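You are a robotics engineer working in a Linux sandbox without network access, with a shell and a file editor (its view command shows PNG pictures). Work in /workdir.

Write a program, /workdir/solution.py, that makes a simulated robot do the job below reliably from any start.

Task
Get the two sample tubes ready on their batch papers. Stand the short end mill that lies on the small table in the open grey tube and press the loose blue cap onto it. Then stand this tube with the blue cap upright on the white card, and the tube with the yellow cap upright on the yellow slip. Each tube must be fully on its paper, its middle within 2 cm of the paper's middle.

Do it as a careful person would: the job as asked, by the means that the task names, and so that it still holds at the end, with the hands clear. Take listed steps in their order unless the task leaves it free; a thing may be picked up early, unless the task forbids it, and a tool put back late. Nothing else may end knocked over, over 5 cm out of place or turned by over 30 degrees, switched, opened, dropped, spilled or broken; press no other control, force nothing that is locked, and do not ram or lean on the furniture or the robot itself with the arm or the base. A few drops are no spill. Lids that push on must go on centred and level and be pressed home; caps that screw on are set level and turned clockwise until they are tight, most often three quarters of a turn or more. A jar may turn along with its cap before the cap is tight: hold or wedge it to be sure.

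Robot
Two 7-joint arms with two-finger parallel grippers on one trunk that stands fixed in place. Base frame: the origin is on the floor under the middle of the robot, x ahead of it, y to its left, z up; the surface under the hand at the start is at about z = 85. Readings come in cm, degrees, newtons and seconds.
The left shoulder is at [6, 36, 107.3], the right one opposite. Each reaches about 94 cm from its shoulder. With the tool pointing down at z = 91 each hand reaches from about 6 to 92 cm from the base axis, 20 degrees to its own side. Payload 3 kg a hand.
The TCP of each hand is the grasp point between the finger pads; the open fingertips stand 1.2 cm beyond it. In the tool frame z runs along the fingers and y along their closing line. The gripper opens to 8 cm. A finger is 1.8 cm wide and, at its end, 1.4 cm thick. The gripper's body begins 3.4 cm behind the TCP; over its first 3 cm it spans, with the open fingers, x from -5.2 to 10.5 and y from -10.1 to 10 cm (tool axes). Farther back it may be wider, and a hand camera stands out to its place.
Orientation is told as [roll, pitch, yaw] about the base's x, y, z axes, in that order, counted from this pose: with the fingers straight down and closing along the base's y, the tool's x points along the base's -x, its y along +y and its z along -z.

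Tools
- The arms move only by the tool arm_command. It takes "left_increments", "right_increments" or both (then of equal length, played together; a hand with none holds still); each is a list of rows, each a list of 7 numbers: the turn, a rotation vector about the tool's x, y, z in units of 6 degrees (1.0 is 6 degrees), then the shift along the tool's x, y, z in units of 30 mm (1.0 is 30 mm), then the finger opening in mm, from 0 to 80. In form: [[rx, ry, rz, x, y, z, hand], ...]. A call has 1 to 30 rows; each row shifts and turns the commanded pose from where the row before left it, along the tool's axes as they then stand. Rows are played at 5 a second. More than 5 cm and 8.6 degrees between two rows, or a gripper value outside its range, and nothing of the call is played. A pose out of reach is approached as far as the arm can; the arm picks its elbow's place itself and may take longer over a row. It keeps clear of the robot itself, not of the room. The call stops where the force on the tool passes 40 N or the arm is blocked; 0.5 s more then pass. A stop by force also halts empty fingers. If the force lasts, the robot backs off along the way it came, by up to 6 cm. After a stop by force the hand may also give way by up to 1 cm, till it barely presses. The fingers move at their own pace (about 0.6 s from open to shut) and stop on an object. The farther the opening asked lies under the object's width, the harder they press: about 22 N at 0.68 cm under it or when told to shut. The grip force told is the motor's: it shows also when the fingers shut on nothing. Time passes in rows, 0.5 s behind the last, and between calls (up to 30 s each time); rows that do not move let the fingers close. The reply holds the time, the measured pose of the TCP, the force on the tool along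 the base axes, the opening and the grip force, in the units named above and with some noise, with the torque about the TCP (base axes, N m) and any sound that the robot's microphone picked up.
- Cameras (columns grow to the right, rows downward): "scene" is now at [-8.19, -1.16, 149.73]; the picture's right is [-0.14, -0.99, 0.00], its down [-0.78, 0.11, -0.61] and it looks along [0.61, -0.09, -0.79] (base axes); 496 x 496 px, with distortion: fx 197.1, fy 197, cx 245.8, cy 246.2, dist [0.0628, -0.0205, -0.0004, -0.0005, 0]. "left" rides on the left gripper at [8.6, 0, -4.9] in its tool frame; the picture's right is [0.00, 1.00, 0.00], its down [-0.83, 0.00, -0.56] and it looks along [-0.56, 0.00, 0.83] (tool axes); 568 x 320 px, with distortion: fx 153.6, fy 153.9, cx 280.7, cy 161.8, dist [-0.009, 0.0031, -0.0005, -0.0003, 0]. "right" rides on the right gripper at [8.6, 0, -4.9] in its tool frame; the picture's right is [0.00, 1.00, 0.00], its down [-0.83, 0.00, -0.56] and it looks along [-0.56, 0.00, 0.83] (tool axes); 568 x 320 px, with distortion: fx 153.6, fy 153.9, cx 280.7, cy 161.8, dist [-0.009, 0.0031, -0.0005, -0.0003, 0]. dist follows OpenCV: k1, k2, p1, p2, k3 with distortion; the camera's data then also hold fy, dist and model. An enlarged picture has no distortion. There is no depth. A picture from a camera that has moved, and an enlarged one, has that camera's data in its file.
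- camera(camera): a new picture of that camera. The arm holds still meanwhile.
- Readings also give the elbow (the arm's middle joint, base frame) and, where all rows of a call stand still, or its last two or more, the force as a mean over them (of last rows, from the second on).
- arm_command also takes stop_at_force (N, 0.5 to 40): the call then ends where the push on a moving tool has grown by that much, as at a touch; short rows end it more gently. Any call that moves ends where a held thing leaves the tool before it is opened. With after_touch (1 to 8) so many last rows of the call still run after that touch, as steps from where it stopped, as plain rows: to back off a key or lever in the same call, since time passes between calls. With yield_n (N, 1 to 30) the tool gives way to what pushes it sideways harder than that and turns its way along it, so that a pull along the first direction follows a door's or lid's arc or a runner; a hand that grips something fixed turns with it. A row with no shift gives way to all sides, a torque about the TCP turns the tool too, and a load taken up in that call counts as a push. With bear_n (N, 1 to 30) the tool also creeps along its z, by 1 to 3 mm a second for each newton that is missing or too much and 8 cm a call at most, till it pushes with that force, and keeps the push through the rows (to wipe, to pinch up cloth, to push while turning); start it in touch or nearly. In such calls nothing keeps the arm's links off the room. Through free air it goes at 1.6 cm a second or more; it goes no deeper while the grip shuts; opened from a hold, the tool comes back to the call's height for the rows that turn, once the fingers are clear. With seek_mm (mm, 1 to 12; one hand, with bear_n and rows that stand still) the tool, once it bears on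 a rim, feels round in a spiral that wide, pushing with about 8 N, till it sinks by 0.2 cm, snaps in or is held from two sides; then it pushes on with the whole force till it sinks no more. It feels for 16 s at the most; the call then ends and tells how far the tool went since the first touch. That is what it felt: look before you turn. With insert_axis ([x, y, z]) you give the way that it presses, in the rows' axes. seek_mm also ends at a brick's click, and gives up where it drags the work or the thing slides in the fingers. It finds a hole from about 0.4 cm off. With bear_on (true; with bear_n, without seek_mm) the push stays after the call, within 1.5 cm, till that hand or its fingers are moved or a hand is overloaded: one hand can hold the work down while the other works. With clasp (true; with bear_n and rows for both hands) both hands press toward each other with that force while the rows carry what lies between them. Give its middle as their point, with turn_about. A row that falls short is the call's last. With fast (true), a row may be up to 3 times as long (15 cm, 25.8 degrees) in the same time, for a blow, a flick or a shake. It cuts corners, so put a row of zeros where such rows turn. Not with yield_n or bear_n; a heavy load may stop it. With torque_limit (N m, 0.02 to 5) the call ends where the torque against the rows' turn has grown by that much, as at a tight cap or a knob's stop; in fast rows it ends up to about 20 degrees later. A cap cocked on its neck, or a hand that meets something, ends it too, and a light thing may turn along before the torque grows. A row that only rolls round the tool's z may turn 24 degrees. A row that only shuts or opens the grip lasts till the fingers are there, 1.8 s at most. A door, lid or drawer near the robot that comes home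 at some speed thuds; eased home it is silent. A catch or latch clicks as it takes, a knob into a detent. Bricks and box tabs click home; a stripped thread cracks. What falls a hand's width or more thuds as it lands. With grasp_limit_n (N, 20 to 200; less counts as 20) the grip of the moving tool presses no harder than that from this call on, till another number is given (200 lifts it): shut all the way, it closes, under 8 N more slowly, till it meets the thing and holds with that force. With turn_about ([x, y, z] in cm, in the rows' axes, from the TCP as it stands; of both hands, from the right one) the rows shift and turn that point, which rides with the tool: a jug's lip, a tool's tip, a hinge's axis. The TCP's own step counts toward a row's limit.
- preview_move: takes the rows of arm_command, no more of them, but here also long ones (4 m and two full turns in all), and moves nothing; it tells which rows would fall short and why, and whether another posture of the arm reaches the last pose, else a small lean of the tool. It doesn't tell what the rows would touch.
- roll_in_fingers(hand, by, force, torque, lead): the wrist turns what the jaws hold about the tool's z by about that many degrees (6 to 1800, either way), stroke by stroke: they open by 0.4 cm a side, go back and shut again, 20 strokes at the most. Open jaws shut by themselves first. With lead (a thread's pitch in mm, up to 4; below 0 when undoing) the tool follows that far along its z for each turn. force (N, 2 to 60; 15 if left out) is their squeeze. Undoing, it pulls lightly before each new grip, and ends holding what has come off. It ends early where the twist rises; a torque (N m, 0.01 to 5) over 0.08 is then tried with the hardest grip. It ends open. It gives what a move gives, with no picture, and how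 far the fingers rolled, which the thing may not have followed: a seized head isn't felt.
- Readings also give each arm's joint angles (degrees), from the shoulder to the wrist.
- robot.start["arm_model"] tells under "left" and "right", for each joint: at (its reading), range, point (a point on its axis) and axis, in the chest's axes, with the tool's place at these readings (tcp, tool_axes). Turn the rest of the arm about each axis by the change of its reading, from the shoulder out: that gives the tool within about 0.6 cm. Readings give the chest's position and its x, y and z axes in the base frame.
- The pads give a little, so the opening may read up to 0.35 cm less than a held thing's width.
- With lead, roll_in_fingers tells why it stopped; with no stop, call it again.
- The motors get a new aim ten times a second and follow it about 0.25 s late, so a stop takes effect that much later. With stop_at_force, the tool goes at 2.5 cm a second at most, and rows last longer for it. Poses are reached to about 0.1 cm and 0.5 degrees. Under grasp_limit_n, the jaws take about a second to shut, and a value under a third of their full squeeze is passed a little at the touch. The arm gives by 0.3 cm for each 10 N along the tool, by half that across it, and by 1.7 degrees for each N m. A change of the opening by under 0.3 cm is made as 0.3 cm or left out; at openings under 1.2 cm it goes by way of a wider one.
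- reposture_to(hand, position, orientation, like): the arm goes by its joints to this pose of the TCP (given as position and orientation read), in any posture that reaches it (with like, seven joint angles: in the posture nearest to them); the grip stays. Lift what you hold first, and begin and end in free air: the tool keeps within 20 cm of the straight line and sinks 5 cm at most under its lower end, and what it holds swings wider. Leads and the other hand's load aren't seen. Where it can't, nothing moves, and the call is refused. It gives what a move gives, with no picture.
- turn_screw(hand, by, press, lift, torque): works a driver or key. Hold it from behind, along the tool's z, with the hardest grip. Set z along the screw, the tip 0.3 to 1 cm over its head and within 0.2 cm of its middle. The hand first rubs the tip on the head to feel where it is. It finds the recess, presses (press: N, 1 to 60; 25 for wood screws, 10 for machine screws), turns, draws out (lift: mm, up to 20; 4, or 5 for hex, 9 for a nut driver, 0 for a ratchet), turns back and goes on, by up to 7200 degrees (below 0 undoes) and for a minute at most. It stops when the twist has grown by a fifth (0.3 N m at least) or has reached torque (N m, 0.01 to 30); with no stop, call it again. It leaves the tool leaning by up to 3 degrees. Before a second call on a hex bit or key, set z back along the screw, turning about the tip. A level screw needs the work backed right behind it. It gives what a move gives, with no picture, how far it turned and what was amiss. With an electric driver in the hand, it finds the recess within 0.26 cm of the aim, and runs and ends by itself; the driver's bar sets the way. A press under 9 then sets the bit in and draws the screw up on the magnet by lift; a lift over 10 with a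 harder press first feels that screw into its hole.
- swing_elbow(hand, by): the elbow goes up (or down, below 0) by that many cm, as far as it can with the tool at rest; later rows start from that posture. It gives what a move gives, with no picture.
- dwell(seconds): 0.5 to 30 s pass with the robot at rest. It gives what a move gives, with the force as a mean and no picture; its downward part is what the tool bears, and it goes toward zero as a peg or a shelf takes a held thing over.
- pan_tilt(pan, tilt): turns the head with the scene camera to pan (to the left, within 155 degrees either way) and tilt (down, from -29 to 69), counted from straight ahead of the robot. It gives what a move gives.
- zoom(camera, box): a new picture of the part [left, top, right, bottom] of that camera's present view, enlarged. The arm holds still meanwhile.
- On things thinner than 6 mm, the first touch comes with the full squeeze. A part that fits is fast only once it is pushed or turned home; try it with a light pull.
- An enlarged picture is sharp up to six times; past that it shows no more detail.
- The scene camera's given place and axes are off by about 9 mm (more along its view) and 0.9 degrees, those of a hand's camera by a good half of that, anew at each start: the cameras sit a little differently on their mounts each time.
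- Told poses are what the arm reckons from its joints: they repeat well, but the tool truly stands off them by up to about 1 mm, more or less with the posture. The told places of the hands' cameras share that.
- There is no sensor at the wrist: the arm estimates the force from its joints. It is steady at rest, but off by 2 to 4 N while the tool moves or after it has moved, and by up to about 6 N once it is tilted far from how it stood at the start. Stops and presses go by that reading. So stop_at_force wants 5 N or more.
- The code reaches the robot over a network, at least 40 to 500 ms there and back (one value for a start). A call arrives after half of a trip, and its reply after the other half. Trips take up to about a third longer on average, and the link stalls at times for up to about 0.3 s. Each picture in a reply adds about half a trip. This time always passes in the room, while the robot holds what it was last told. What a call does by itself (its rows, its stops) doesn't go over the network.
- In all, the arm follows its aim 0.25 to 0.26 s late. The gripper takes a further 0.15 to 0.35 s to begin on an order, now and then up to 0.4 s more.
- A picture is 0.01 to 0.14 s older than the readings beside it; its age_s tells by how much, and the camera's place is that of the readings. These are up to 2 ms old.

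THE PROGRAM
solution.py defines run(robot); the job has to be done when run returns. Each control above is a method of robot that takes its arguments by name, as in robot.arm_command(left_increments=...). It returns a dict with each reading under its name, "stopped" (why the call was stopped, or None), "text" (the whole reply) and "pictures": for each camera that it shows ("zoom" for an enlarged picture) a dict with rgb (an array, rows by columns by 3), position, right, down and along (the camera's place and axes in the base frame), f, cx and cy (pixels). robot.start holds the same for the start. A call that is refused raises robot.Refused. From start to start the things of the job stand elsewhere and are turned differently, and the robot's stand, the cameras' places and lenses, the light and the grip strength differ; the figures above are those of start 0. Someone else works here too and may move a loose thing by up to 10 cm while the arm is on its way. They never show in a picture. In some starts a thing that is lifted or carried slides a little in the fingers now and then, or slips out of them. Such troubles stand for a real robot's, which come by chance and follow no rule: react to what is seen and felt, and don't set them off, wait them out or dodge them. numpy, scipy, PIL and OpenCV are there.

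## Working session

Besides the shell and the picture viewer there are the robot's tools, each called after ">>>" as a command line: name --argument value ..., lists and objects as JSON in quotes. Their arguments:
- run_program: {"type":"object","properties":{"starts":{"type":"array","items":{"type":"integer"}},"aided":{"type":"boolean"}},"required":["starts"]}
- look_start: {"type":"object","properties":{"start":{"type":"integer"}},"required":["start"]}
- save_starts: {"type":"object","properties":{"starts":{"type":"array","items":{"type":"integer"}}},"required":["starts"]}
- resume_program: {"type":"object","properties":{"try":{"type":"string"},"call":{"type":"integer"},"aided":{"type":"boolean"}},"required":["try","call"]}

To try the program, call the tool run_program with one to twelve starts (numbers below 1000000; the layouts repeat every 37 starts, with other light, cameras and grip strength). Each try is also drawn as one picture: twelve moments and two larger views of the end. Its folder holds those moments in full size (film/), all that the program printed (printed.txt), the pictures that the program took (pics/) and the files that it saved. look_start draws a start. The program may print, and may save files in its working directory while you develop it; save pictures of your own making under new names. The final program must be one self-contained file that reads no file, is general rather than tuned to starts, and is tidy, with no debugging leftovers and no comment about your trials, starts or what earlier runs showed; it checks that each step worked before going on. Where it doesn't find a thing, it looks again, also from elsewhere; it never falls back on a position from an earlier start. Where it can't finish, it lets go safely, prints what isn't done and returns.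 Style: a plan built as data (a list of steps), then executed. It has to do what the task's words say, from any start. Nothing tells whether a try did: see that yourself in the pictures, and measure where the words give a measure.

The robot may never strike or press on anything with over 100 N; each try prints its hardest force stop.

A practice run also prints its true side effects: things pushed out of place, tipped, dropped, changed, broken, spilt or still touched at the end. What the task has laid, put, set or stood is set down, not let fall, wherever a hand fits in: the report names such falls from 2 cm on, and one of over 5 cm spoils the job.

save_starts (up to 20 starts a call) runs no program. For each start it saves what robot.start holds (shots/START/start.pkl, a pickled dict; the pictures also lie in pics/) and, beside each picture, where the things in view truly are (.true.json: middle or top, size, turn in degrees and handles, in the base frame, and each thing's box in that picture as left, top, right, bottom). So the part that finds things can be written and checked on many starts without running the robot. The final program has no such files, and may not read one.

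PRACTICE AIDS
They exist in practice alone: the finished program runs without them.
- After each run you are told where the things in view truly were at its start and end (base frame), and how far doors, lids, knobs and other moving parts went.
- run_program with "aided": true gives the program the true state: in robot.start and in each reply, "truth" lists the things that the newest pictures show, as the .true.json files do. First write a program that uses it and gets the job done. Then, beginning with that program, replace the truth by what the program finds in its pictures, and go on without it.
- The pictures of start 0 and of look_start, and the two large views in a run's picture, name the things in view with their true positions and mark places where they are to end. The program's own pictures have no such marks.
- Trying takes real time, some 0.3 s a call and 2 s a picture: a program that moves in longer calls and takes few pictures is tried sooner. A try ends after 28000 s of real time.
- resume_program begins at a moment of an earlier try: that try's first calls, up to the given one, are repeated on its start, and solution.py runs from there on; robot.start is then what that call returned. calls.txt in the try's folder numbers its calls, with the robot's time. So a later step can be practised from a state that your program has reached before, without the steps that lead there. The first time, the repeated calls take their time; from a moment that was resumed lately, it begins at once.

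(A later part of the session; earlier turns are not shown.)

>>> run_program --starts '[0,1,3,4,5,7,8,9,10,13,16,19]' --aided true

```text
start 0: the program ran to its end; ended at 11 s after 13 calls; force stops 0; side effects: none; picture: runs/007_start0/film.png
truly, at the start (base frame, cm): short sample mill middle [56.5, 7.0, 85.5], turned 90.0 degrees; tube top [58.2, 11.5, 85.4], turned 72.0 degrees; short tool tube middle [58.2, 11.5, 89.7], turned 72.0 degrees; batch card middle [68.0, -24.0, 85.0], turned 90.0 degrees; short tool tube middle [39.5, 19.4, 89.7], turned 55.0 degrees; spent batch slip middle [66.0, 20.0, 85.0], its own corners [[69.8, 13.7, 85.0], [69.8, 26.3, 85.0], [62.2, 26.3, 85.0], [62.2, 13.6, 85.0]], 100% lying open; tube cap middle [39.5, 19.4, 94.0], turned 55.0 degrees; rubber stamp middle [50.0, -27.0, 88.9], turned 90.0 degrees; tube cap middle [54.0, -14.0, 85.7], turned 90.0 degrees; ink pad middle [33.0, -22.0, 85.8], turned 90.0 degrees; emergency stop middle [64.7, -62.0, 113.0], slid to -0.0 (shut 0.0, open 0.8); sample cup middle [30.0, 0.0, 88.0], turned 90.0 degrees
truly, at the end (base frame, cm): short sample mill middle [56.5, 7.0, 85.5], turned 90.0 degrees; tube top [58.2, 11.5, 85.4], turned 72.0 degrees; short tool tube middle [58.2, 11.5, 89.7], turned 72.0 degrees; batch card middle [68.0, -24.0, 85.0], turned 90.0 degrees; short tool tube middle [39.5, 19.4, 89.7], turned 55.0 degrees; spent batch slip middle [66.0, 20.0, 85.0], its own corners [[69.8, 13.7, 85.0], [69.8, 26.3, 85.0], [62.2, 26.3, 85.0], [62.2, 13.6, 85.0]], 100% lying open; tube cap middle [39.5, 19.4, 94.0], turned 55.0 degrees; rubber stamp middle [50.0, -27.0, 88.9], turned 90.0 degrees; tube cap middle [54.0, -14.0, 85.7], turned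 90.0 degrees; ink pad middle [33.0, -22.0, 85.8], turned 90.0 degrees; clamp switch middle [62.7, -66.5, 95.0], turned to 0.0 degrees (shut 0.0, open 60.0)
truly, parts that move: emergency stop slides from 0 (shut) to 8 (open) mm: -0 at the start, -0 to -0 on the way, -0 at the end; clamp switch turns from 0 (shut) to 60 (open) degrees: 0 at the start, 0 to 0 on the way, 0 at the end
[8.9, -26.5, 13.3, 149.7, 7.0, 56.4, 17.0] t 1.9 left F [1.3, -0.2, 0.8] w 8.0 0.0 []
[12.5, -26.1, 9.9, 149.8, 5.2, 56.0, 18.5] t 1.9 right F [0.0, 1.2, 0.6] w 8.0 0.1 []
[6.7, 10.7, 7.2, 110.9, -1.6, 58.8, -35.6] t 5.0 left F [-0.4, 0.3, 1.2] w 8.0 0.0 []
[10.4, 10.7, 3.4, 111.1, -0.7, 58.5, -35.8] t 5.0 right F [-1.3, 1.4, -0.8] w 8.0 0.1 []
[3.9, -10.0, 4.7, 115.3, 1.0, 74.5, -81.5] t 8.6 left F [2.5, 1.7, 0.1] w 8.0 0.0 []
[7.7, -9.7, 1.3, 115.0, 0.3, 75.0, -81.2] t 8.6 right F [-0.5, 0.7, -1.4] w 8.0 0.0 []

start 1: the program ran to its end; ended at 8 s after 13 calls; force stops 0; side effects: none; picture: runs/007_start1/film.png
truly, at the start (base frame, cm): short sample mill middle [56.5, -3.0, 85.5], turned 90.0 degrees; tube top [57.5, -17.6, 85.4], turned -2.0 degrees; short tool tube middle [57.5, -17.6, 89.7], turned -2.0 degrees; batch card middle [68.0, -34.0, 85.0], turned 90.0 degrees; short tool tube middle [38.4, 16.5, 89.7], turned -109.0 degrees; spent batch slip middle [66.0, 10.0, 85.0], its own corners [[69.8, 3.7, 85.0], [69.8, 16.4, 85.0], [62.2, 16.4, 85.0], [62.2, 3.7, 85.0]], 100% lying open; tube cap middle [38.4, 16.5, 94.0], turned -109.0 degrees; rubber stamp middle [50.0, -37.0, 88.9], turned 90.0 degrees; tube cap middle [54.0, -24.0, 85.7], turned 90.0 degrees; ink pad middle [33.0, -32.0, 85.8], turned 90.0 degrees; sample cup middle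 [30.0, -10.0, 88.0], turned 90.0 degrees
truly, at the end (base frame, cm): short sample mill middle [56.5, -3.0, 85.5], turned 90.0 degrees; tube top [57.5, -17.6, 85.4], turned -2.0 degrees; short tool tube middle [57.5, -17.6, 89.7], turned -2.0 degrees; batch card middle [68.0, -34.0, 85.0], turned 90.0 degrees; short tool tube middle [38.4, 16.5, 89.7], turned -109.0 degrees; spent batch slip middle [66.0, 10.0, 85.0], its own corners [[69.8, 3.7, 85.0], [69.8, 16.4, 85.0], [62.2, 16.4, 85.0], [62.2, 3.7, 85.0]], 100% lying open; tube cap middle [38.4, 16.5, 94.0], turned -109.0 degrees; rubber stamp middle [50.0, -37.0, 88.9], turned 90.0 degrees; tube cap middle [54.0, -24.0, 85.7], turned 90.0 degrees; ink pad middle [33.0, -32.0, 85.8], turned 90.0 degrees; sample cup middle [30.0, -10.0, 88.0], turned 90.0 degrees
[29.1, -25.6, -6.4, 149.4, -3.1, 56.3, 24.9] t 1.8 left F [-1.2, -0.6, 1.2] w 8.01 0.1 []
[10.0, -26.1, 12.2, 149.5, 6.3, 56.4, 17.3] t 1.8 right F [0.1, -0.4, 1.3] w 8.01 0.1 []
[27.4, 10.9, -14.6, 110.9, 3.2, 58.7, -38.7] t 4.4 left F [-1.4, -1.0, 0.6] w 8.01 0.1 []
[7.9, 10.8, 5.9, 110.6, -1.3, 59.1, -35.6] t 4.4 right F [-0.8, -1.5, 1.2] w 8.01 0.0 []
[25.3, -10.5, -15.0, 115.4, -2.6, 74.6, -78.8] t 6.7 left F [-1.6, -1.8, 0.1] w 8.01 0.1 []
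[5.1, -10.3, 3.5, 115.6, 0.9, 74.6, -81.8] t 6.7 right F [0.1, -0.8, 0.6] w 8.01 0.0 []

start 3: the program ran to its end; ended at 10 s after 13 calls; force stops 0; side effects: none; picture: runs/007_start3/film.png
truly, at the start (base frame, cm): short sample mill middle [53.5, -7.0, 85.5], turned -90.0 degrees; tube top [62.2, 15.3, 85.4], turned -100.0 degrees; short tool tube middle [62.2, 15.3, 89.7], turned -100.0 degrees; batch card middle [42.0, 24.0, 85.0], turned -90.0 degrees; short tool tube middle [72.2, -17.8, 89.7], turned -88.0 degrees; spent batch slip middle [44.0, -20.0, 85.0], its own corners [[40.2, -13.7, 85.0], [40.2, -26.4, 85.0], [47.8, -26.4, 85.0], [47.8, -13.7, 85.0]], 100% lying open; tube cap middle [72.2, -17.8, 94.0], turned -88.0 degrees; rubber stamp middle [60.0, 27.0, 88.9], turned -90.0 degrees; tube cap middle [56.0, 14.0, 85.7], turned -90.0 degrees; emergency stop middle [45.3, 62.0, 113.0], slid to -0.0 (shut 0.0, open 0.8); ink pad middle [77.0, 22.0, 85.8], turned -90.0 degrees; sample cup middle [80.0, 0.0, 88.0], turned -90.0 degrees; park key middle [47.7, 66.0, 105.0], slid to -0.0 (shut 0.0, open 0.4); clamp switch middle [47.4, 66.5, 95.0], turned to 0.0 degrees (shut 0.0, open 60.0); reference key middle [47.7, 72.5, 105.0], slid to -0.0 (shut 0.0, open 0.4); bottle cap middle [74.0, 68.0, 98.0], turned -90.0 degrees
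truly, at the end (base frame, cm): short sample mill middle [53.5, -7.0, 85.5], turned -90.0 degrees; tube top [62.2, 15.3, 85.4], turned -100.0 degrees; short tool tube middle [62.2, 15.3, 89.7], turned -100.0 degrees; batch card middle [42.0, 24.0, 85.0], turned -90.0 degrees; short tool tube middle [72.2, -17.8, 89.7], turned -88.0 degrees; spent batch slip middle [44.0, -20.0, 85.0], its own corners [[40.2, -13.7, 85.0], [40.2, -26.4, 85.0], [47.8, -26.4, 85.0], [47.8, -13.7, 85.0]], 100% lying open; tube cap middle [72.2, -17.8, 94.0], turned -88.0 degrees; rubber stamp middle [60.0, 27.0, 88.9], turned -90.0 degrees; tube cap middle [56.0, 14.0, 85.7], turned -90.0 degrees; emergency stop middle [45.3, 62.0, 113.0], slid to -0.0 (shut 0.0, open 0.8); ink pad middle [77.0, 22.0, 85.8], turned -90.0 degrees; park key middle [47.7, 66.0, 105.0], slid to -0.0 (shut 0.0, open 0.4)
truly, parts that move: emergency stop slides from 0 (shut) to 8 (open) mm: -0 at the start, -0 to -0 on the way, -0 at the end; park key slides from 0 (shut) to 4 (open) mm: -0 at the start, -0 to -0 on the way, -0 at the end; clamp switch turns from 0 (shut) to 60 (open) degrees: 0 at the start, 0 to 0 on the way, 0 at the end; reference key slides from 0 (shut) to 4 (open) mm: -0 at the start, -0 to -0 on the way, -0 at the end
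[10.9, -26.3, 11.5, 149.8, 6.0, 56.1, 17.9] t 1.6 left F [1.2, -0.9, -0.6] w 8.01 0.0 []
[16.0, -25.9, 6.5, 149.9, 3.4, 55.8, 20.0] t 1.6 right F [0.2, 0.0, -0.4] w 8.01 0.0 []
[8.7, 10.6, 5.0, 111.0, -0.9, 58.8, -35.9] t 4.6 left F [0.6, 0.7, 1.0] w 8.01 0.1 []
[14.0, 10.6, -0.5, 111.1, 0.3, 58.6, -36.9] t 4.6 right F [-1.2, 0.1, 1.2] w 8.01 0.1 []
[6.0, -10.1, 2.8, 115.3, 0.6, 74.8, -81.1] t 7.9 left F [1.2, 0.8, -0.1] w 8.01 0.0 []
[11.4, -9.9, -2.2, 115.3, -0.4, 74.6, -80.5] t 7.9 right F [-1.4, 0.3, -0.3] w 8.01 0.1 []

start 4: the program ran to its end; ended at 8 s after 13 calls; force stops 0; side effects: none; picture: runs/007_start4/film.png
truly, at the start (base frame, cm): short sample mill middle [53.5, -7.0, 85.5], turned -90.0 degrees; tube top [35.1, 19.7, 85.4], turned 2.0 degrees; short tool tube middle [35.1, 19.7, 89.7], turned 2.0 degrees; batch card middle [42.0, 24.0, 85.0], turned -90.0 degrees; short tool tube middle [49.7, -30.4, 89.7], turned 153.0 degrees; spent batch slip middle [44.0, -20.0, 85.0], its own corners [[40.2, -13.7, 85.0], [40.2, -26.4, 85.0], [47.8, -26.4, 85.0], [47.8, -13.7, 85.0]], 100% lying open; tube cap middle [49.7, -30.4, 94.0], turned 153.0 degrees; rubber stamp middle [60.0, 27.0, 88.9], turned -90.0 degrees; tube cap middle [56.0, 14.0, 85.7], turned -90.0 degrees; ink pad middle [77.0, 22.0, 85.8], turned -90.0 degrees; emergency stop middle [45.3, 62.0, 113.0], slid to -0.0 (shut 0.0, open 0.8); sample cup middle [80.0, 0.0, 88.0], turned -90.0 degrees; park key middle [47.7, 66.0, 105.0], slid to -0.0 (shut 0.0, open 0.4)
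truly, at the end (base frame, cm): short sample mill middle [53.5, -7.0, 85.5], turned -90.0 degrees; tube top [35.1, 19.7, 85.4], turned 2.0 degrees; short tool tube middle [35.1, 19.7, 89.7], turned 2.0 degrees; batch card middle [42.0, 24.0, 85.0], turned -90.0 degrees; short tool tube middle [49.7, -30.4, 89.7], turned 153.0 degrees; spent batch slip middle [44.0, -20.0, 85.0], its own corners [[40.2, -13.7, 85.0], [40.2, -26.4, 85.0], [47.8, -26.4, 85.0], [47.8, -13.7, 85.0]], 100% lying open; tube cap middle [49.7, -30.4, 94.0], turned 153.0 degrees; rubber stamp middle [60.0, 27.0, 88.9], turned -90.0 degrees; tube cap middle [56.0, 14.0, 85.7], turned -90.0 degrees; emergency stop middle [45.3, 62.0, 113.0], slid to -0.0 (shut 0.0, open 0.8); ink pad middle [77.0, 22.0, 85.8], turned -90.0 degrees; park key middle [47.7, 66.0, 105.0], slid to -0.0 (shut 0.0, open 0.4)
truly, parts that move: emergency stop slides from 0 (shut) to 8 (open) mm: -0 at the start, -0 to -0 on the way, -0 at the end; park key slides from 0 (shut) to 4 (open) mm: -0 at the start, -0 to -0 on the way, -0 at the end
[11.3, -26.0, 11.0, 149.6, 5.7, 56.2, 18.0] t 1.6 left F [-0.2, 0.9, 0.4] w 7.99 0.0 []
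[14.8, -25.9, 7.6, 149.8, 4.0, 55.8, 19.5] t 1.6 right F [0.8, -1.1, -0.8] w 7.99 0.0 []
[9.3, 10.5, 4.6, 111.2, -1.3, 58.3, -35.7] t 4.2 left F [0.1, 0.5, 0.1] w 7.99 0.0 []
[12.8, 10.5, 0.9, 111.1, -0.3, 58.4, -36.4] t 4.2 right F [1.5, -2.1, -0.9] w 7.99 0.2 []
[6.5, -10.1, 2.4, 115.4, 0.2, 74.7, -81.3] t 6.6 left F [0.3, 0.4, 0.4] w 7.99 0.1 []
[10.1, -10.0, -1.0, 115.2, 0.1, 74.9, -81.0] t 6.6 right F [0.4, 1.2, -0.3] w 7.99 0.0 []

start 5: the program ran to its end; ended at 12 s after 13 calls; force stops 0; side effects: none; picture: runs/007_start5/film.png
truly, at the start (base frame, cm): short sample mill middle [66.4, 7.0, 85.5], turned 90.0 degrees; tube top [53.2, 8.9, 85.4], turned 174.0 degrees; short tool tube middle [53.2, 8.9, 89.7], turned 174.0 degrees; batch card middle [78.0, -24.0, 85.0], turned 90.0 degrees; short tool tube middle [58.0, 2.6, 89.7], turned -75.0 degrees; spent batch slip middle [76.0, 20.0, 85.0], its own corners [[79.8, 13.7, 85.0], [79.8, 26.4, 85.0], [72.2, 26.4, 85.0], [72.2, 13.7, 85.0]], 100% lying open; tube cap middle [58.0, 2.6, 94.0], turned -75.0 degrees; ink pad middle [43.0, -22.0, 85.8], turned 90.0 degrees; sample cup middle [40.0, 0.0, 88.0], turned 90.0 degrees; rubber stamp middle [60.0, -27.0, 88.9], turned 90.0 degrees; tube cap middle [64.0, -14.0, 85.7], turned 90.0 degrees
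truly, at the end (base frame, cm): short sample mill middle [66.4, 7.0, 85.5], turned 90.0 degrees; tube top [53.2, 8.9, 85.4], turned 174.0 degrees; short tool tube middle [53.2, 8.9, 89.7], turned 174.0 degrees; batch card middle [78.0, -24.0, 85.0], turned 90.0 degrees; short tool tube middle [58.0, 2.6, 89.7], turned -75.0 degrees; spent batch slip middle [76.0, 20.0, 85.0], its own corners [[79.8, 13.7, 85.0], [79.8, 26.4, 85.0], [72.2, 26.4, 85.0], [72.2, 13.7, 85.0]], 100% lying open; rubber stamp middle [60.0, -27.0, 88.9], turned 90.0 degrees; ink pad middle [43.0, -22.0, 85.8], turned 90.0 degrees; tube cap middle [58.0, 2.6, 94.0], turned -75.0 degrees; tube cap middle [64.0, -14.0, 85.7], turned 90.0 degrees; sample cup middle [40.0, 0.0, 88.0], turned 90.0 degrees
[13.2, -26.1, 9.3, 149.8, 4.8, 56.0, 19.0] t 2.1 left F [0.6, 2.5, 1.3] w 8.0 0.0 []
[18.5, -25.9, 4.0, 149.8, 2.2, 56.1, 20.8] t 2.1 right F [0.4, 1.5, -0.6] w 8.0 0.0 []
[11.2, 10.4, 2.7, 111.0, -0.8, 58.8, -35.7] t 6.3 left F [0.9, -0.9, 1.5] w 8.0 0.1 []
[16.5, 10.2, -3.1, 111.5, 0.5, 58.1, -36.8] t 6.3 right F [0.5, 1.4, 1.7] w 8.0 0.1 []
[8.5, -10.2, 0.7, 115.4, 0.2, 74.9, -81.1] t 9.3 left F [1.6, 2.1, 0.8] w 8.0 0.0 []
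[14.0, -10.2, -4.5, 115.3, -1.0, 75.0, -80.3] t 9.3 right F [-0.6, 0.7, -0.6] w 8.0 0.0 []

start 7: the program ran to its end; ended at 9 s after 13 calls; force stops 0; side effects: none; picture: runs/007_start7/film.png
truly, at the start (base frame, cm): short sample mill middle [66.4, 7.0, 85.5], turned 90.0 degrees; tube top [71.7, 3.3, 85.4], turned -130.0 degrees; short tool tube middle [71.7, 3.3, 89.7], turned -130.0 degrees; batch card middle [78.0, -24.0, 85.0], turned 90.0 degrees; short tool tube middle [75.8, 32.8, 89.7], turned -161.0 degrees; spent batch slip middle [76.0, 20.0, 85.0], its own corners [[79.8, 13.7, 85.0], [79.8, 26.4, 85.0], [72.2, 26.4, 85.0], [72.2, 13.7, 85.0]], 100% lying open; tube cap middle [75.8, 32.8, 94.0], turned -161.0 degrees; rubber stamp middle [60.0, -27.0, 88.9], turned 90.0 degrees; tube cap middle [64.0, -14.0, 85.7], turned 90.0 degrees; ink pad middle [43.0, -22.0, 85.8], turned 90.0 degrees; sample cup middle [40.0, 0.0, 88.0], turned 90.0 degrees
truly, at the end (base frame, cm): short sample mill middle [66.4, 7.0, 85.5], turned 90.0 degrees; tube top [71.7, 3.3, 85.4], turned -130.0 degrees; short tool tube middle [71.7, 3.3, 89.7], turned -130.0 degrees; batch card middle [78.0, -24.0, 85.0], turned 90.0 degrees; short tool tube middle [75.8, 32.8, 89.7], turned -161.0 degrees; spent batch slip middle [76.0, 20.0, 85.0], its own corners [[79.8, 13.7, 85.0], [79.8, 26.4, 85.0], [72.2, 26.4, 85.0], [72.2, 13.7, 85.0]], 100% lying open; rubber stamp middle [60.0, -27.0, 88.9], turned 90.0 degrees; tube cap middle [75.8, 32.8, 94.0], turned -161.0 degrees; ink pad middle [43.0, -22.0, 85.8], turned 90.0 degrees; tube cap middle [64.0, -14.0, 85.7], turned 90.0 degrees; sample cup middle [40.0, 0.0, 88.0], turned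 90.0 degrees
[11.6, -25.8, 10.7, 149.5, 5.6, 56.1, 18.1] t 2.5 left F [0.9, 1.1, -1.8] w 8.0 0.0 []
[11.8, -26.1, 10.4, 149.6, 5.5, 56.2, 18.1] t 2.5 right F [-2.1, 0.8, 0.6] w 8.0 0.1 []
[9.5, 10.6, 4.3, 111.2, -1.2, 58.2, -35.6] t 5.8 left F [0.6, 0.5, -0.4] w 8.0 0.0 []
[9.7, 10.5, 4.0, 111.2, -0.9, 58.4, -35.7] t 5.8 right F [0.7, 0.2, 1.0] w 8.0 0.1 []
[6.8, -10.1, 2.2, 115.5, 0.3, 74.4, -81.4] t 7.8 left F [2.1, 0.2, -0.2] w 8.0 0.0 []
[7.0, -10.2, 1.8, 115.5, 0.6, 74.5, -81.7] t 7.8 right F [-0.7, 1.4, -0.1] w 8.0 0.0 []

start 8: the program ran to its end; ended at 7 s after 13 calls; force stops 0; side effects: none; picture: runs/007_start8/film.png
truly, at the start (base frame, cm): short sample mill middle [56.4, 7.0, 85.5], turned 90.0 degrees; tube top [61.0, -12.9, 85.4], turned -121.0 degrees; short tool tube middle [61.0, -12.9, 89.7], turned -121.0 degrees; batch card middle [68.0, -24.0, 85.0], turned 90.0 degrees; short tool tube middle [43.2, 15.4, 89.7], turned -80.0 degrees; spent batch slip middle [66.0, 20.0, 85.0], its own corners [[69.8, 13.7, 85.0], [69.8, 26.4, 85.0], [62.2, 26.4, 85.0], [62.2, 13.7, 85.0]], 100% lying open; rubber stamp middle [50.0, -27.0, 88.9], turned 90.0 degrees; tube cap middle [43.2, 15.4, 94.0], turned -80.0 degrees; tube cap middle [54.0, -14.0, 85.7], turned 90.0 degrees; ink pad middle [33.0, -22.0, 85.8], turned 90.0 degrees; sample cup middle [30.0, 0.0, 88.0], turned 90.0 degrees
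truly, at the end (base frame, cm): short sample mill middle [56.4, 7.0, 85.5], turned 90.0 degrees; tube top [61.0, -12.9, 85.4], turned -121.0 degrees; short tool tube middle [61.0, -12.9, 89.7], turned -121.0 degrees; batch card middle [68.0, -24.0, 85.0], turned 90.0 degrees; short tool tube middle [43.2, 15.4, 89.7], turned -80.0 degrees; spent batch slip middle [66.0, 20.0, 85.0], its own corners [[69.8, 13.7, 85.0], [69.8, 26.4, 85.0], [62.2, 26.4, 85.0], [62.2, 13.7, 85.0]], 100% lying open; tube cap middle [43.2, 15.4, 94.0], turned -80.0 degrees; rubber stamp middle [50.0, -27.0, 88.9], turned 90.0 degrees; tube cap middle [54.0, -14.0, 85.7], turned 90.0 degrees; ink pad middle [33.0, -22.0, 85.8], turned 90.0 degrees; clamp switch middle [62.7, -66.5, 95.0], turned to 0.0 degrees (shut 0.0, open 60.0)
truly, parts that move: clamp switch turns from 0 (shut) to 60 (open) degrees: 0 at the start, 0 to 0 on the way, 0 at the end
[14.9, -25.8, 7.6, 149.7, 3.9, 55.9, 19.5] t 2.0 left F [0.4, -1.7, 0.0] w 8.0 0.1 []
[13.0, -26.2, 9.3, 149.8, 5.1, 56.2, 18.5] t 2.0 right F [0.1, -0.1, 1.3] w 8.0 0.1 []
[12.9, 10.5, 0.7, 111.0, 0.1, 58.4, -36.5] t 4.4 left F [-0.8, -0.3, 0.3] w 8.0 0.1 []
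[10.8, 10.6, 2.8, 110.9, -0.4, 58.8, -36.1] t 4.4 right F [0.2, 0.1, 1.2] w 8.0 0.0 []
[10.3, -10.1, -1.1, 115.4, -0.4, 74.6, -80.9] t 6.3 left F [-0.2, -1.3, -0.3] w 8.0 0.0 []
[8.2, -10.1, 0.8, 115.4, 0.3, 74.7, -81.5] t 6.3 right F [-0.1, 0.1, -1.2] w 8.0 0.2 []

start 9: the program ran to its end; ended at 9 s after 13 calls; force stops 0; side effects: none; picture: runs/007_start9/film.png
truly, at the start (base frame, cm): short sample mill middle [53.5, -7.0, 85.5], turned -90.0 degrees; tube top [44.9, -4.3, 85.4], turned 84.0 degrees; short tool tube middle [44.9, -4.3, 89.7], turned 84.0 degrees; batch card middle [42.0, 24.0, 85.0], turned -90.0 degrees; short tool tube middle [69.2, -1.7, 89.7], turned 20.0 degrees; spent batch slip middle [44.0, -20.0, 85.0], its own corners [[40.2, -13.7, 85.0], [40.2, -26.4, 85.0], [47.8, -26.4, 85.0], [47.8, -13.7, 85.0]], 100% lying open; rubber stamp middle [60.0, 27.0, 88.9], turned -90.0 degrees; tube cap middle [69.2, -1.7, 94.0], turned 20.0 degrees; tube cap middle [56.0, 14.0, 85.7], turned -90.0 degrees; ink pad middle [77.0, 22.0, 85.8], turned -90.0 degrees; sample cup middle [80.0, 0.0, 88.0], turned -90.0 degrees
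truly, at the end (base frame, cm): short sample mill middle [53.5, -7.0, 85.5], turned -90.0 degrees; tube top [44.9, -4.3, 85.4], turned 84.0 degrees; short tool tube middle [44.9, -4.3, 89.7], turned 84.0 degrees; batch card middle [42.0, 24.0, 85.0], turned -90.0 degrees; short tool tube middle [69.2, -1.7, 89.7], turned 20.0 degrees; spent batch slip middle [44.0, -20.0, 85.0], its own corners [[40.2, -13.7, 85.0], [40.2, -26.4, 85.0], [47.8, -26.4, 85.0], [47.8, -13.7, 85.0]], 100% lying open; rubber stamp middle [60.0, 27.0, 88.9], turned -90.0 degrees; tube cap middle [56.0, 14.0, 85.7], turned -90.0 degrees; emergency stop middle [45.3, 62.0, 113.0], slid to -0.0 (shut 0.0, open 0.8); tube cap middle [69.2, -1.7, 94.0], turned 20.0 degrees; ink pad middle [77.0, 22.0, 85.8], turned -90.0 degrees; park key middle [47.7, 66.0, 105.0], slid to -0.0 (shut 0.0, open 0.4)
truly, parts that move: emergency stop slides from 0 (shut) to 8 (open) mm: -0 at the start, -0 to -0 on the way, -0 at the end; park key slides from 0 (shut) to 4 (open) mm: -0 at the start, -0 to -0 on the way, -0 at the end
[12.3, -26.2, 10.0, 149.9, 5.3, 55.9, 18.5] t 1.6 left F [-0.7, -0.8, -1.1] w 8.0 0.0 []
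[14.4, -26.0, 8.0, 149.9, 4.2, 55.8, 19.3] t 1.6 right F [1.9, -0.1, -0.3] w 8.0 0.0 []
[10.2, 10.5, 3.5, 111.2, -0.9, 58.5, -35.8] t 4.6 left F [-0.7, -0.3, -1.0] w 8.0 0.1 []
[12.2, 10.4, 1.4, 111.3, 0.0, 58.2, -36.6] t 4.6 right F [-0.4, 0.9, -0.8] w 8.0 0.1 []
[7.5, -10.2, 1.3, 115.7, 0.5, 74.4, -81.6] t 7.1 left F [-0.6, -0.7, -1.8] w 8.0 0.1 []
[9.7, -9.9, -0.7, 115.1, 0.2, 74.9, -81.1] t 7.1 right F [0.3, 0.8, -0.3] w 8.0 0.0 []

start 10: the program ran to its end; ended at 9 s after 13 calls; force stops 0; side effects: none; picture: runs/007_start10/film.png
truly, at the start (base frame, cm): short sample mill middle [61.4, 7.0, 85.5], turned 90.0 degrees; tube top [80.4, -3.3, 85.4], turned 113.0 degrees; short tool tube middle [80.4, -3.3, 89.7], turned 113.0 degrees; batch card middle [73.0, -24.0, 85.0], turned 90.0 degrees; short tool tube middle [52.8, 7.3, 89.7], turned 177.0 degrees; spent batch slip middle [71.0, 20.0, 85.0], its own corners [[74.8, 13.7, 85.0], [74.8, 26.4, 85.0], [67.2, 26.4, 85.0], [67.2, 13.7, 85.0]], 100% lying open; tube cap middle [52.8, 7.3, 94.0], turned 177.0 degrees; rubber stamp middle [55.0, -27.0, 88.9], turned 90.0 degrees; emergency stop middle [69.7, -62.0, 113.0], slid to -0.0 (shut 0.0, open 0.8); tube cap middle [59.0, -14.0, 85.7], turned 90.0 degrees; ink pad middle [38.0, -22.0, 85.8], turned 90.0 degrees; sample cup middle [35.0, 0.0, 88.0], turned 90.0 degrees
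truly, at the end (base frame, cm): short sample mill middle [61.4, 7.0, 85.5], turned 90.0 degrees; tube top [80.4, -3.3, 85.4], turned 113.0 degrees; short tool tube middle [80.4, -3.3, 89.7], turned 113.0 degrees; batch card middle [73.0, -24.0, 85.0], turned 90.0 degrees; short tool tube middle [52.8, 7.3, 89.7], turned 177.0 degrees; spent batch slip middle [71.0, 20.0, 85.0], its own corners [[74.8, 13.7, 85.0], [74.8, 26.4, 85.0], [67.2, 26.4, 85.0], [67.2, 13.7, 85.0]], 100% lying open; rubber stamp middle [55.0, -27.0, 88.9], turned 90.0 degrees; tube cap middle [52.8, 7.3, 94.0], turned 177.0 degrees; tube cap middle [59.0, -14.0, 85.7], turned 90.0 degrees; ink pad middle [38.0, -22.0, 85.8], turned 90.0 degrees
truly, parts that move: emergency stop slides from 0 (shut) to 8 (open) mm: -0 at the start, -0 to -0 on the way, -0 at the end
[10.5, -26.1, 11.8, 149.7, 6.2, 56.0, 17.8] t 2.0 left F [-0.8, -0.2, -0.4] w 8.0 0.0 []
[11.4, -26.3, 11.0, 149.8, 5.7, 56.0, 18.1] t 2.0 right F [-0.1, -0.3, 0.1] w 8.0 0.1 []
[8.4, 10.6, 5.5, 111.1, -1.2, 58.5, -35.8] t 4.9 left F [0.0, -1.0, -0.3] w 8.0 0.0 []
[9.4, 10.5, 4.5, 111.2, -1.1, 58.4, -35.5] t 4.9 right F [-0.6, -0.2, 0.4] w 8.0 0.1 []
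[5.6, -9.8, 3.3, 115.1, 0.6, 74.7, -81.3] t 7.8 left F [0.6, 0.3, -0.4] w 8.0 0.1 []
[6.6, -10.0, 2.3, 115.2, 0.6, 75.0, -81.3] t 7.8 right F [-1.0, -1.9, -0.5] w 8.0 0.0 []

start 13: the program ran to its end; ended at 15 s after 13 calls; force stops 0; side effects: none; picture: runs/007_start13/film.png
truly, at the start (base frame, cm): short sample mill middle [56.5, -3.0, 85.5], turned 90.0 degrees; tube top [36.5, -19.4, 85.4], turned 180.0 degrees; short tool tube middle [36.5, -19.4, 89.7], turned 180.0 degrees; batch card middle [68.0, -34.0, 85.0], turned 90.0 degrees; short tool tube middle [55.4, 0.4, 89.7], turned 12.0 degrees; spent batch slip middle [66.0, 10.0, 85.0], its own corners [[69.8, 3.7, 85.0], [69.8, 16.4, 85.0], [62.2, 16.4, 85.0], [62.2, 3.7, 85.0]], 100% lying open; rubber stamp middle [50.0, -37.0, 88.9], turned 90.0 degrees; tube cap middle [54.0, -24.0, 85.7], turned 90.0 degrees; ink pad middle [33.0, -32.0, 85.8], turned 90.0 degrees; tube cap middle [55.4, 0.4, 94.0], turned 12.0 degrees; sample cup middle [30.0, -10.0, 88.0], turned 90.0 degrees; bottle cap middle [36.0, -78.0, 98.0], turned 90.0 degrees; bath concentrate bottle middle [36.0, -78.0, 91.7], turned 90.0 degrees
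truly, at the end (base frame, cm): short sample mill middle [56.5, -3.0, 85.5], turned 90.0 degrees; tube top [36.5, -19.4, 85.4], turned 180.0 degrees; short tool tube middle [36.5, -19.4, 89.7], turned 180.0 degrees; batch card middle [68.0, -34.0, 85.0], turned 90.0 degrees; short tool tube middle [55.4, 0.4, 89.7], turned 12.0 degrees; spent batch slip middle [66.0, 10.0, 85.0], its own corners [[69.8, 3.7, 85.0], [69.8, 16.4, 85.0], [62.2, 16.4, 85.0], [62.2, 3.7, 85.0]], 100% lying open; rubber stamp middle [50.0, -37.0, 88.9], turned 90.0 degrees; tube cap middle [54.0, -24.0, 85.7], turned 90.0 degrees; tube cap middle [55.4, 0.4, 94.0], turned 12.0 degrees; ink pad middle [33.0, -32.0, 85.8], turned 90.0 degrees; sample cup middle [30.0, -10.0, 88.0], turned 90.0 degrees
[28.7, -25.6, -6.0, 149.6, -3.0, 56.1, 25.0] t 2.3 left F [-1.7, 0.5, -0.4] w 8.0 0.1 []
[5.4, -26.7, 16.8, 149.6, 8.7, 56.5, 15.6] t 2.3 right F [0.4, -0.4, 0.3] w 8.0 0.0 []
[27.0, 10.7, -14.2, 111.2, 3.1, 58.4, -38.8] t 6.4 left F [-0.5, 0.3, -0.2] w 8.0 0.1 []
[3.1, 10.9, 11.0, 110.8, -2.5, 58.8, -34.8] t 6.4 right F [0.3, -0.2, 0.4] w 8.0 0.1 []
[24.9, -10.5, -14.5, 115.4, -2.8, 74.8, -78.8] t 10.1 left F [-1.5, -0.7, -0.3] w 8.0 0.1 []
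[0.2, -10.2, 8.3, 115.3, 1.3, 74.7, -82.1] t 10.1 right F [2.1, -0.3, 0.1] w 8.0 0.0 []

start 16: the program ran to its end; ended at 8 s after 13 calls; force stops 0; side effects: none; picture: runs/007_start16/film.png
truly, at the start (base frame, cm): short sample mill middle [53.5, -7.0, 85.5], turned -90.0 degrees; tube top [55.9, -14.0, 85.4], turned 168.0 degrees; short tool tube middle [55.9, -14.0, 89.7], turned 168.0 degrees; batch card middle [42.0, 24.0, 85.0], turned -90.0 degrees; short tool tube middle [67.0, -10.2, 89.7], turned -88.0 degrees; spent batch slip middle [44.0, -20.0, 85.0], its own corners [[40.2, -13.7, 85.0], [40.2, -26.3, 85.0], [47.8, -26.3, 85.0], [47.8, -13.6, 85.0]], 100% lying open; tube cap middle [56.0, 14.0, 85.7], turned -90.0 degrees; rubber stamp middle [60.0, 27.0, 88.9], turned -90.0 degrees; ink pad middle [77.0, 22.0, 85.8], turned -90.0 degrees; tube cap middle [67.0, -10.2, 94.0], turned -88.0 degrees; sample cup middle [80.0, 0.0, 88.0], turned -90.0 degrees
truly, at the end (base frame, cm): short sample mill middle [53.5, -7.0, 85.5], turned -90.0 degrees; tube top [55.9, -14.0, 85.4], turned 168.0 degrees; short tool tube middle [55.9, -14.0, 89.7], turned 168.0 degrees; batch card middle [42.0, 24.0, 85.0], turned -90.0 degrees; short tool tube middle [67.0, -10.2, 89.7], turned -88.0 degrees; spent batch slip middle [44.0, -20.0, 85.0], its own corners [[40.2, -13.7, 85.0], [40.2, -26.3, 85.0], [47.8, -26.3, 85.0], [47.8, -13.6, 85.0]], 100% lying open; rubber stamp middle [60.0, 27.0, 88.9], turned -90.0 degrees; tube cap middle [67.0, -10.2, 94.0], turned -88.0 degrees; tube cap middle [56.0, 14.0, 85.7], turned -90.0 degrees; emergency stop middle [45.3, 62.0, 113.0], slid to -0.0 (shut 0.0, open 0.8);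 ink pad middle [77.0, 22.0, 85.8], turned -90.0 degrees; park key middle [47.6, 66.0, 105.0], slid to -0.0 (shut 0.0, open 0.4)
truly, parts that move: park key slides from 0 (shut) to 4 (open) mm: -0 at the start, -0 to -0 on the way, -0 at the end; emergency stop slides from 0 (shut) to 8 (open) mm: -0 at the start, -0 to -0 on the way, -0 at the end
[17.4, -25.8, 5.2, 149.9, 2.8, 55.7, 20.5] t 1.6 left F [-0.2, 0.3, 0.9] w 8.02 0.0 []
[8.2, -26.4, 14.0, 149.6, 7.2, 56.5, 16.8] t 1.6 right F [0.6, 1.3, 0.5] w 8.02 0.0 []
[15.3, 10.6, -1.8, 111.1, 0.5, 58.6, -36.7] t 4.6 left F [-0.3, 1.4, -0.8] w 8.02 0.0 []
[6.2, 10.5, 7.8, 111.2, -1.8, 58.3, -35.3] t 4.6 right F [0.0, -0.3, -0.6] w 8.02 0.0 []
[12.8, -10.2, -3.4, 115.6, -0.5, 74.4, -80.7] t 6.9 left F [-0.6, -0.1, -1.3] w 8.02 0.0 []
[3.3, -10.2, 5.4, 115.3, 0.9, 74.8, -81.8] t 6.9 right F [1.2, 0.9, -0.4] w 8.02 0.0 []

start 19: the program ran to its end; ended at 11 s after 13 calls; force stops 0; side effects: none; picture: runs/007_start19/film.png
truly, at the start (base frame, cm): short sample mill middle [61.5, -3.0, 85.5], turned 90.0 degrees; tube top [68.8, -24.3, 85.4], turned 126.0 degrees; short tool tube middle [68.8, -24.3, 89.7], turned 126.0 degrees; batch card middle [73.0, -34.0, 85.0], turned 90.0 degrees; short tool tube middle [44.4, -8.2, 89.7], turned -140.0 degrees; spent batch slip middle [71.0, 10.0, 85.0], its own corners [[74.8, 3.7, 85.0], [74.8, 16.3, 85.0], [67.2, 16.3, 85.0], [67.2, 3.6, 85.0]], 100% lying open; rubber stamp middle [55.0, -37.0, 88.9], turned 90.0 degrees; ink pad middle [38.0, -32.0, 85.8], turned 90.0 degrees; tube cap middle [59.0, -24.0, 85.7], turned 90.0 degrees; emergency stop middle [69.7, -72.0, 113.0], slid to -0.0 (shut 0.0, open 0.8); tube cap middle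 [44.4, -8.2, 94.0], turned -140.0 degrees; bottle cap middle [41.0, -78.0, 98.0], turned 90.0 degrees; sample cup middle [35.0, -10.0, 88.0], turned 90.0 degrees
truly, at the end (base frame, cm): short sample mill middle [61.5, -3.0, 85.5], turned 90.0 degrees; tube top [68.8, -24.3, 85.4], turned 126.0 degrees; short tool tube middle [68.8, -24.3, 89.7], turned 126.0 degrees; batch card middle [73.0, -34.0, 85.0], turned 90.0 degrees; short tool tube middle [44.4, -8.2, 89.7], turned -140.0 degrees; spent batch slip middle [71.0, 10.0, 85.0], its own corners [[74.8, 3.7, 85.0], [74.8, 16.3, 85.0], [67.2, 16.3, 85.0], [67.2, 3.6, 85.0]], 100% lying open; rubber stamp middle [55.0, -37.0, 88.9], turned 90.0 degrees; tube cap middle [59.0, -24.0, 85.7], turned 90.0 degrees; tube cap middle [44.4, -8.2, 94.0], turned -140.0 degrees; ink pad middle [38.0, -32.0, 85.8], turned 90.0 degrees; sample cup middle [35.0, -10.0, 88.0], turned 90.0 degrees
truly, parts that move: emergency stop slides from 0 (shut) to 8 (open) mm: -0 at the start, -0 to -0 on the way, -0 at the end
[-8.0, -29.2, 29.7, 149.2, 16.5, 57.9, 9.5] t 2.6 left F [-1.3, 2.4, -0.2] w 7.99 0.2 []
[7.3, -26.4, 14.9, 149.6, 7.8, 56.4, 16.3] t 2.6 right F [1.3, -1.0, 0.4] w 7.99 0.1 []
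[-10.9, 11.7, 25.9, 111.1, -5.8, 58.6, -32.5] t 5.9 left F [-0.7, 1.8, -1.6] w 7.99 0.0 []
[4.9, 10.8, 9.0, 111.0, -1.7, 58.5, -35.2] t 5.9 right F [1.5, -1.0, 0.0] w 7.99 0.1 []
[-14.8, -10.8, 21.9, 115.2, 4.4, 74.9, -84.1] t 9.0 left F [-1.1, -0.7, -0.2] w 7.99 0.1 []
[2.1, -10.2, 6.4, 115.3, 1.2, 74.6, -81.9] t 9.0 right F [0.4, -0.3, 0.1] w 7.99 0.1 []
```

```bash
cd /workdir; ls runs; cat runs/007*/printed.txt | cut -c1-200
```

```text
002_start0
003_start0
004_start6
005_start6
006_start6
007_start0
007_start1
007_start10
007_start13
007_start16
007_start19
007_start3
007_start4
007_start5
007_start7
007_start8
007_start9
[8.9, -26.5, 13.3, 149.7, 7.0, 56.4, 17.0] t 1.9 left F [1.3, -0.2, 0.8] w 8.0 0.0 []
[12.5, -26.1, 9.9, 149.8, 5.2, 56.0, 18.5] t 1.9 right F [0.0, 1.2, 0.6] w 8.0 0.1 []
[6.7, 10.7, 7.2, 110.9, -1.6, 58.8, -35.6] t 5.0 left F [-0.4, 0.3, 1.2] w 8.0 0.0 []
[10.4, 10.7, 3.4, 111.1, -0.7, 58.5, -35.8] t 5.0 right F [-1.3, 1.4, -0.8] w 8.0 0.1 []
[3.9, -10.0, 4.7, 115.3, 1.0, 74.5, -81.5] t 8.6 left F [2.5, 1.7, 0.1] w 8.0 0.0 []
[7.7, -9.7, 1.3, 115.0, 0.3, 75.0, -81.2] t 8.6 right F [-0.5, 0.7, -1.4] w 8.0 0.0 []
[29.1, -25.6, -6.4, 149.4, -3.1, 56.3, 24.9] t 1.8 left F [-1.2, -0.6, 1.2] w 8.01 0.1 []
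[10.0, -26.1, 12.2, 149.5, 6.3, 56.4, 17.3] t 1.8 right F [0.1, -0.4, 1.3] w 8.01 0.1 []
[27.4, 10.9, -14.6, 110.9, 3.2, 58.7, -38.7] t 4.4 left F [-1.4, -1.0, 0.6] w 8.01 0.1 []
[7.9, 10.8, 5.9, 110.6, -1.3, 59.1, -35.6] t 4.4 right F [-0.8, -1.5, 1.2] w 8.01 0.0 []
[25.3, -10.5, -15.0, 115.4, -2.6, 74.6, -78.8] t 6.7 left F [-1.6, -1.8, 0.1] w 8.01 0.1 []
[5.1, -10.3, 3.5, 115.6, 0.9, 74.6, -81.8] t 6.7 right F [0.1, -0.8, 0.6] w 8.01 0.0 []
[10.5, -26.1, 11.8, 149.7, 6.2, 56.0, 17.8] t 2.0 left F [-0.8, -0.2, -0.4] w 8.0 0.0 []
[11.4, -26.3, 11.0, 149.8, 5.7, 56.0, 18.1] t 2.0 right F [-0.1, -0.3, 0.1] w 8.0 0.1 []
[8.4, 10.6, 5.5, 111.1, -1.2, 58.5, -35.8] t 4.9 left F [0.0, -1.0, -0.3] w 8.0 0.0 []
[9.4, 10.5, 4.5, 111.2, -1.1, 58.4, -35.5] t 4.9 right F [-0.6, -0.2, 0.4] w 8.0 0.1 []
[5.6, -9.8, 3.3, 115.1, 0.6, 74.7, -81.3] t 7.8 left F [0.6, 0.3, -0.4] w 8.0 0.1 []
[6.6, -10.0, 2.3, 115.2, 0.6, 75.0, -81.3] t 7.8 right F [-1.0, -1.9, -0.5] w 8.0 0.0 []
[28.7, -25.6, -6.0, 149.6, -3.0, 56.1, 25.0] t 2.3 left F [-1.7, 0.5, -0.4] w 8.0 0.1 []
[5.4, -26.7, 16.8, 149.6, 8.7, 56.5, 15.6] t 2.3 right F [0.4, -0.4, 0.3] w 8.0 0.0 []
[27.0, 10.7, -14.2, 111.2, 3.1, 58.4, -38.8] t 6.4 left F [-0.5, 0.3, -0.2] w 8.0 0.1 []
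[3.1, 10.9, 11.0, 110.8, -2.5, 58.8, -34.8] t 6.4 right F [0.3, -0.2, 0.4] w 8.0 0.1 []
[24.9, -10.5, -14.5, 115.4, -2.8, 74.8, -78.8] t 10.1 left F [-1.5, -0.7, -0.3] w 8.0 0.1 []
[0.2, -10.2, 8.3, 115.3, 1.3, 74.7, -82.1] t 10.1 right F [2.1, -0.3, 0.1] w 8.0 0.0 []
[17.4, -25.8, 5.2, 149.9, 2.8, 55.7, 20.5] t 1.6 left F [-0.2, 0.3, 0.9] w 8.02 0.0 []
[8.2, -26.4, 14.0, 149.6, 7.2, 56.5, 16.8] t 1.6 right F [0.6, 1.3, 0.5] w 8.02 0.0 []
[15.3, 10.6, -1.8, 111.1, 0.5, 58.6, -36.7] t 4.6 left F [-0.3, 1.4, -0.8] w 8.02 0.0 []
[6.2, 10.5, 7.8, 111.2, -1.8, 58.3, -35.3] t 4.6 right F [0.0, -0.3, -0.6] w 8.02 0.0 []
[12.8, -10.2, -3.4, 115.6, -0.5, 74.4, -80.7] t 6.9 left F [-0.6, -0.1, -1.3] w 8.02 0.0 []
[3.3, -10.2, 5.4, 115.3, 0.9, 74.8, -81.8] t 6.9 right F [1.2, 0.9, -0.4] w 8.02 0.0 []
[-8.0, -29.2, 29.7, 149.2, 16.5, 57.9, 9.5] t 2.6 left F [-1.3, 2.4, -0.2] w 7.99 0.2 []
[7.3, -26.4, 14.9, 149.6, 7.8, 56.4, 16.3] t 2.6 right F [1.3, -1.0, 0.4] w 7.99 0.1 []
[-10.9, 11.7, 25.9, 111.1, -5.8, 58.6, -32.5] t 5.9 left F [-0.7, 1.8, -1.6] w 7.99 0.0 []
[4.9, 10.8, 9.0, 111.0, -1.7, 58.5, -35.2] t 5.9 right F [1.5, -1.0, 0.0] w 7.99 0.1 []
[-14.8, -10.8, 21.9, 115.2, 4.4, 74.9, -84.1] t 9.0 left F [-1.1, -0.7, -0.2] w 7.99 0.1 []
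[2.1, -10.2, 6.4, 115.3, 1.2, 74.6, -81.9] t 9.0 right F [0.4, -0.3, 0.1] w 7.99 0.1 []
[10.9, -26.3, 11.5, 149.8, 6.0, 56.1, 17.9] t 1.6 left F [1.2, -0.9, -0.6] w 8.01 0.0 []
[16.0, -25.9, 6.5, 149.9, 3.4, 55.8, 20.0] t 1.6 right F [0.2, 0.0, -0.4] w 8.01 0.0 []
[8.7, 10.6, 5.0, 111.0, -0.9, 58.8, -35.9] t 4.6 left F [0.6, 0.7, 1.0] w 8.01 0.1 []
[14.0, 10.6, -0.5, 111.1, 0.3, 58.6, -36.9] t 4.6 right F [-1.2, 0.1, 1.2] w 8.01 0.1 []
[6.0, -10.1, 2.8, 115.3, 0.6, 74.8, -81.1] t 7.9 left F [1.2, 0.8, -0.1] w 8.01 0.0 []
[11.4, -9.9, -2.2, 115.3, -0.4, 74.6, -80.5] t 7.9 right F [-1.4, 0.3, -0.3] w 8.01 0.1 []
[11.3, -26.0, 11.0, 149.6, 5.7, 56.2, 18.0] t 1.6 left F [-0.2, 0.9, 0.4] w 7.99 0.0 []
[14.8, -25.9, 7.6, 149.8, 4.0, 55.8, 19.5] t 1.6 right F [0.8, -1.1, -0.8] w 7.99 0.0 []
[9.3, 10.5, 4.6, 111.2, -1.3, 58.3, -35.7] t 4.2 left F [0.1, 0.5, 0.1] w 7.99 0.0 []
[12.8, 10.5, 0.9, 111.1, -0.3, 58.4, -36.4] t 4.2 right F [1.5, -2.1, -0.9] w 7.99 0.2 []
[6.5, -10.1, 2.4, 115.4, 0.2, 74.7, -81.3] t 6.6 left F [0.3, 0.4, 0.4] w 7.99 0.1 []
[10.1, -10.0, -1.0, 115.2, 0.1, 74.9, -81.0] t 6.6 right F [0.4, 1.2, -0.3] w 7.99 0.0 []
[13.2, -26.1, 9.3, 149.8, 4.8, 56.0, 19.0] t 2.1 left F [0.6, 2.5, 1.3] w 8.0 0.0 []
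[18.5, -25.9, 4.0, 149.8, 2.2, 56.1, 20.8] t 2.1 right F [0.4, 1.5, -0.6] w 8.0 0.0 []
[11.2, 10.4, 2.7, 111.0, -0.8, 58.8, -35.7] t 6.3 left F [0.9, -0.9, 1.5] w 8.0 0.1 []
[16.5, 10.2, -3.1, 111.5, 0.5, 58.1, -36.8] t 6.3 right F [0.5, 1.4, 1.7] w 8.0 0.1 []
[8.5, -10.2, 0.7, 115.4, 0.2, 74.9, -81.1] t 9.3 left F [1.6, 2.1, 0.8] w 8.0 0.0 []
[14.0, -10.2, -4.5, 115.3, -1.0, 75.0, -80.3] t 9.3 right F [-0.6, 0.7, -0.6] w 8.0 0.0 []
[11.6, -25.8, 10.7, 149.5, 5.6, 56.1, 18.1] t 2.5 left F [0.9, 1.1, -1.8] w 8.0 0.0 []
[11.8, -26.1, 10.4, 149.6, 5.5, 56.2, 18.1] t 2.5 right F [-2.1, 0.8, 0.6] w 8.0 0.1 []
[9.5, 10.6, 4.3, 111.2, -1.2, 58.2, -35.6] t 5.8 left F [0.6, 0.5, -0.4] w 8.0 0.0 []
[9.7, 10.5, 4.0, 111.2, -0.9, 58.4, -35.7] t 5.8 right F [0.7, 0.2, 1.0] w 8.0 0.1 []
[6.8, -10.1, 2.2, 115.5, 0.3, 74.4, -81.4] t 7.8 left F [2.1, 0.2, -0.2] w 8.0 0.0 []
[7.0, -10.2, 1.8, 115.5, 0.6, 74.5, -81.7] t 7.8 right F [-0.7, 1.4, -0.1] w 8.0 0.0 []
[14.9, -25.8, 7.6, 149.7, 3.9, 55.9, 19.5] t 2.0 left F [0.4, -1.7, 0.0] w 8.0 0.1 []
[13.0, -26.2, 9.3, 149.8, 5.1, 56.2, 18.5] t 2.0 right F [0.1, -0.1, 1.3] w 8.0 0.1 []
[12.9, 10.5, 0.7, 111.0, 0.1, 58.4, -36.5] t 4.4 left F [-0.8, -0.3, 0.3] w 8.0 0.1 []
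[10.8, 10.6, 2.8, 110.9, -0.4, 58.8, -36.1] t 4.4 right F [0.2, 0.1, 1.2] w 8.0 0.0 []
[10.3, -10.1, -1.1, 115.4, -0.4, 74.6, -80.9] t 6.3 left F [-0.2, -1.3, -0.3] w 8.0 0.0 []
[8.2, -10.1, 0.8, 115.4, 0.3, 74.7, -81.5] t 6.3 right F [-0.1, 0.1, -1.2] w 8.0 0.2 []
[12.3, -26.2, 10.0, 149.9, 5.3, 55.9, 18.5] t 1.6 left F [-0.7, -0.8, -1.1] w 8.0 0.0 []
[14.4, -26.0, 8.0, 149.9, 4.2, 55.8, 19.3] t 1.6 right F [1.9, -0.1, -0.3] w 8.0 0.0 []
[10.2, 10.5, 3.5, 111.2, -0.9, 58.5, -35.8] t 4.6 left F [-0.7, -0.3, -1.0] w 8.0 0.1 []
[12.2, 10.4, 1.4, 111.3, 0.0, 58.2, -36.6] t 4.6 right F [-0.4, 0.9, -0.8] w 8.0 0.1 []
[7.5, -10.2, 1.3, 115.7, 0.5, 74.4, -81.6] t 7.1 left F [-0.6, -0.7, -1.8] w 8.0 0.1 []
[9.7, -9.9, -0.7, 115.1, 0.2, 74.9, -81.1] t 7.1 right F [0.3, 0.8, -0.3] w 8.0 0.0 []
```

```bash
cd /workdir; cat > dev/data.py <<'E'
import pickle,cv2,numpy as np,glob
def load(path):
    D=pickle.load(open(path,'rb'))
    for d in D: d['pic']['rgb']=cv2.imdecode(d['pic']['rgb'],1)
    return D
def truths(D):
    T={}
    for d in D:
        for t in d['truth'] or []:
            n=t['name']; c=t.get('centre',t.get('top'))
            k={'short sample mill':'mill','tube':'tube','batch card':'card','spent batch slip':'slip','rubber stamp':'stamp','ink pad':'pad','sample cup':'cup'}.get(n)
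            if n=='tube cap': k='cap' if c[2]<88 else 'yellow'
            if k: T[k]=np.array(c)
    return T
def grid(ims,cols,out,scale=1):
    ims=[cv2.resize(i,None,fx=scale,fy=scale,interpolation=cv2.INTER_AREA if scale<1 else cv2.INTER_CUBIC) for i in ims]
    ims=[np.dstack([i]*3) if i.ndim==2 else i for i in ims]
    h=max(i.shape[0] for i in ims);w=max(i.shape[1] for i in ims)
    o=np.zeros(((len(ims)+cols-1)//cols*h,cols*w,3),np.uint8)
    for k,i in enumerate(ims): o[k//cols*h:k//cols*h+i.shape[0],k%cols*w:k%cols*w+i.shape[1]]=i
    cv2.imwrite(out,o[:,:,::-1])
E
python3 - <<'E'
import sys; sys.path.insert(0,'dev')
from data import *
ims=[]
for s in (8,9,19):
    D={d['name']:d for d in load(f'runs/007_start{s}/data.pkl')}
    for n in ('p0_left','p1_right','p2_left','p2_right'): ims.append(D[n]['pic']['rgb'])
grid(ims,4,'dev/m.png',0.85)
print([(n,d['pic']['rgb'].shape,d['pic']['f']) for n,d in D.items() if n[0]=='z'])
E
```

```text
[('z0', (496, 496, 3), 321.0), ('z1', (496, 496, 3), 556.4), ('z2', (496, 496, 3), 620.2)]
```

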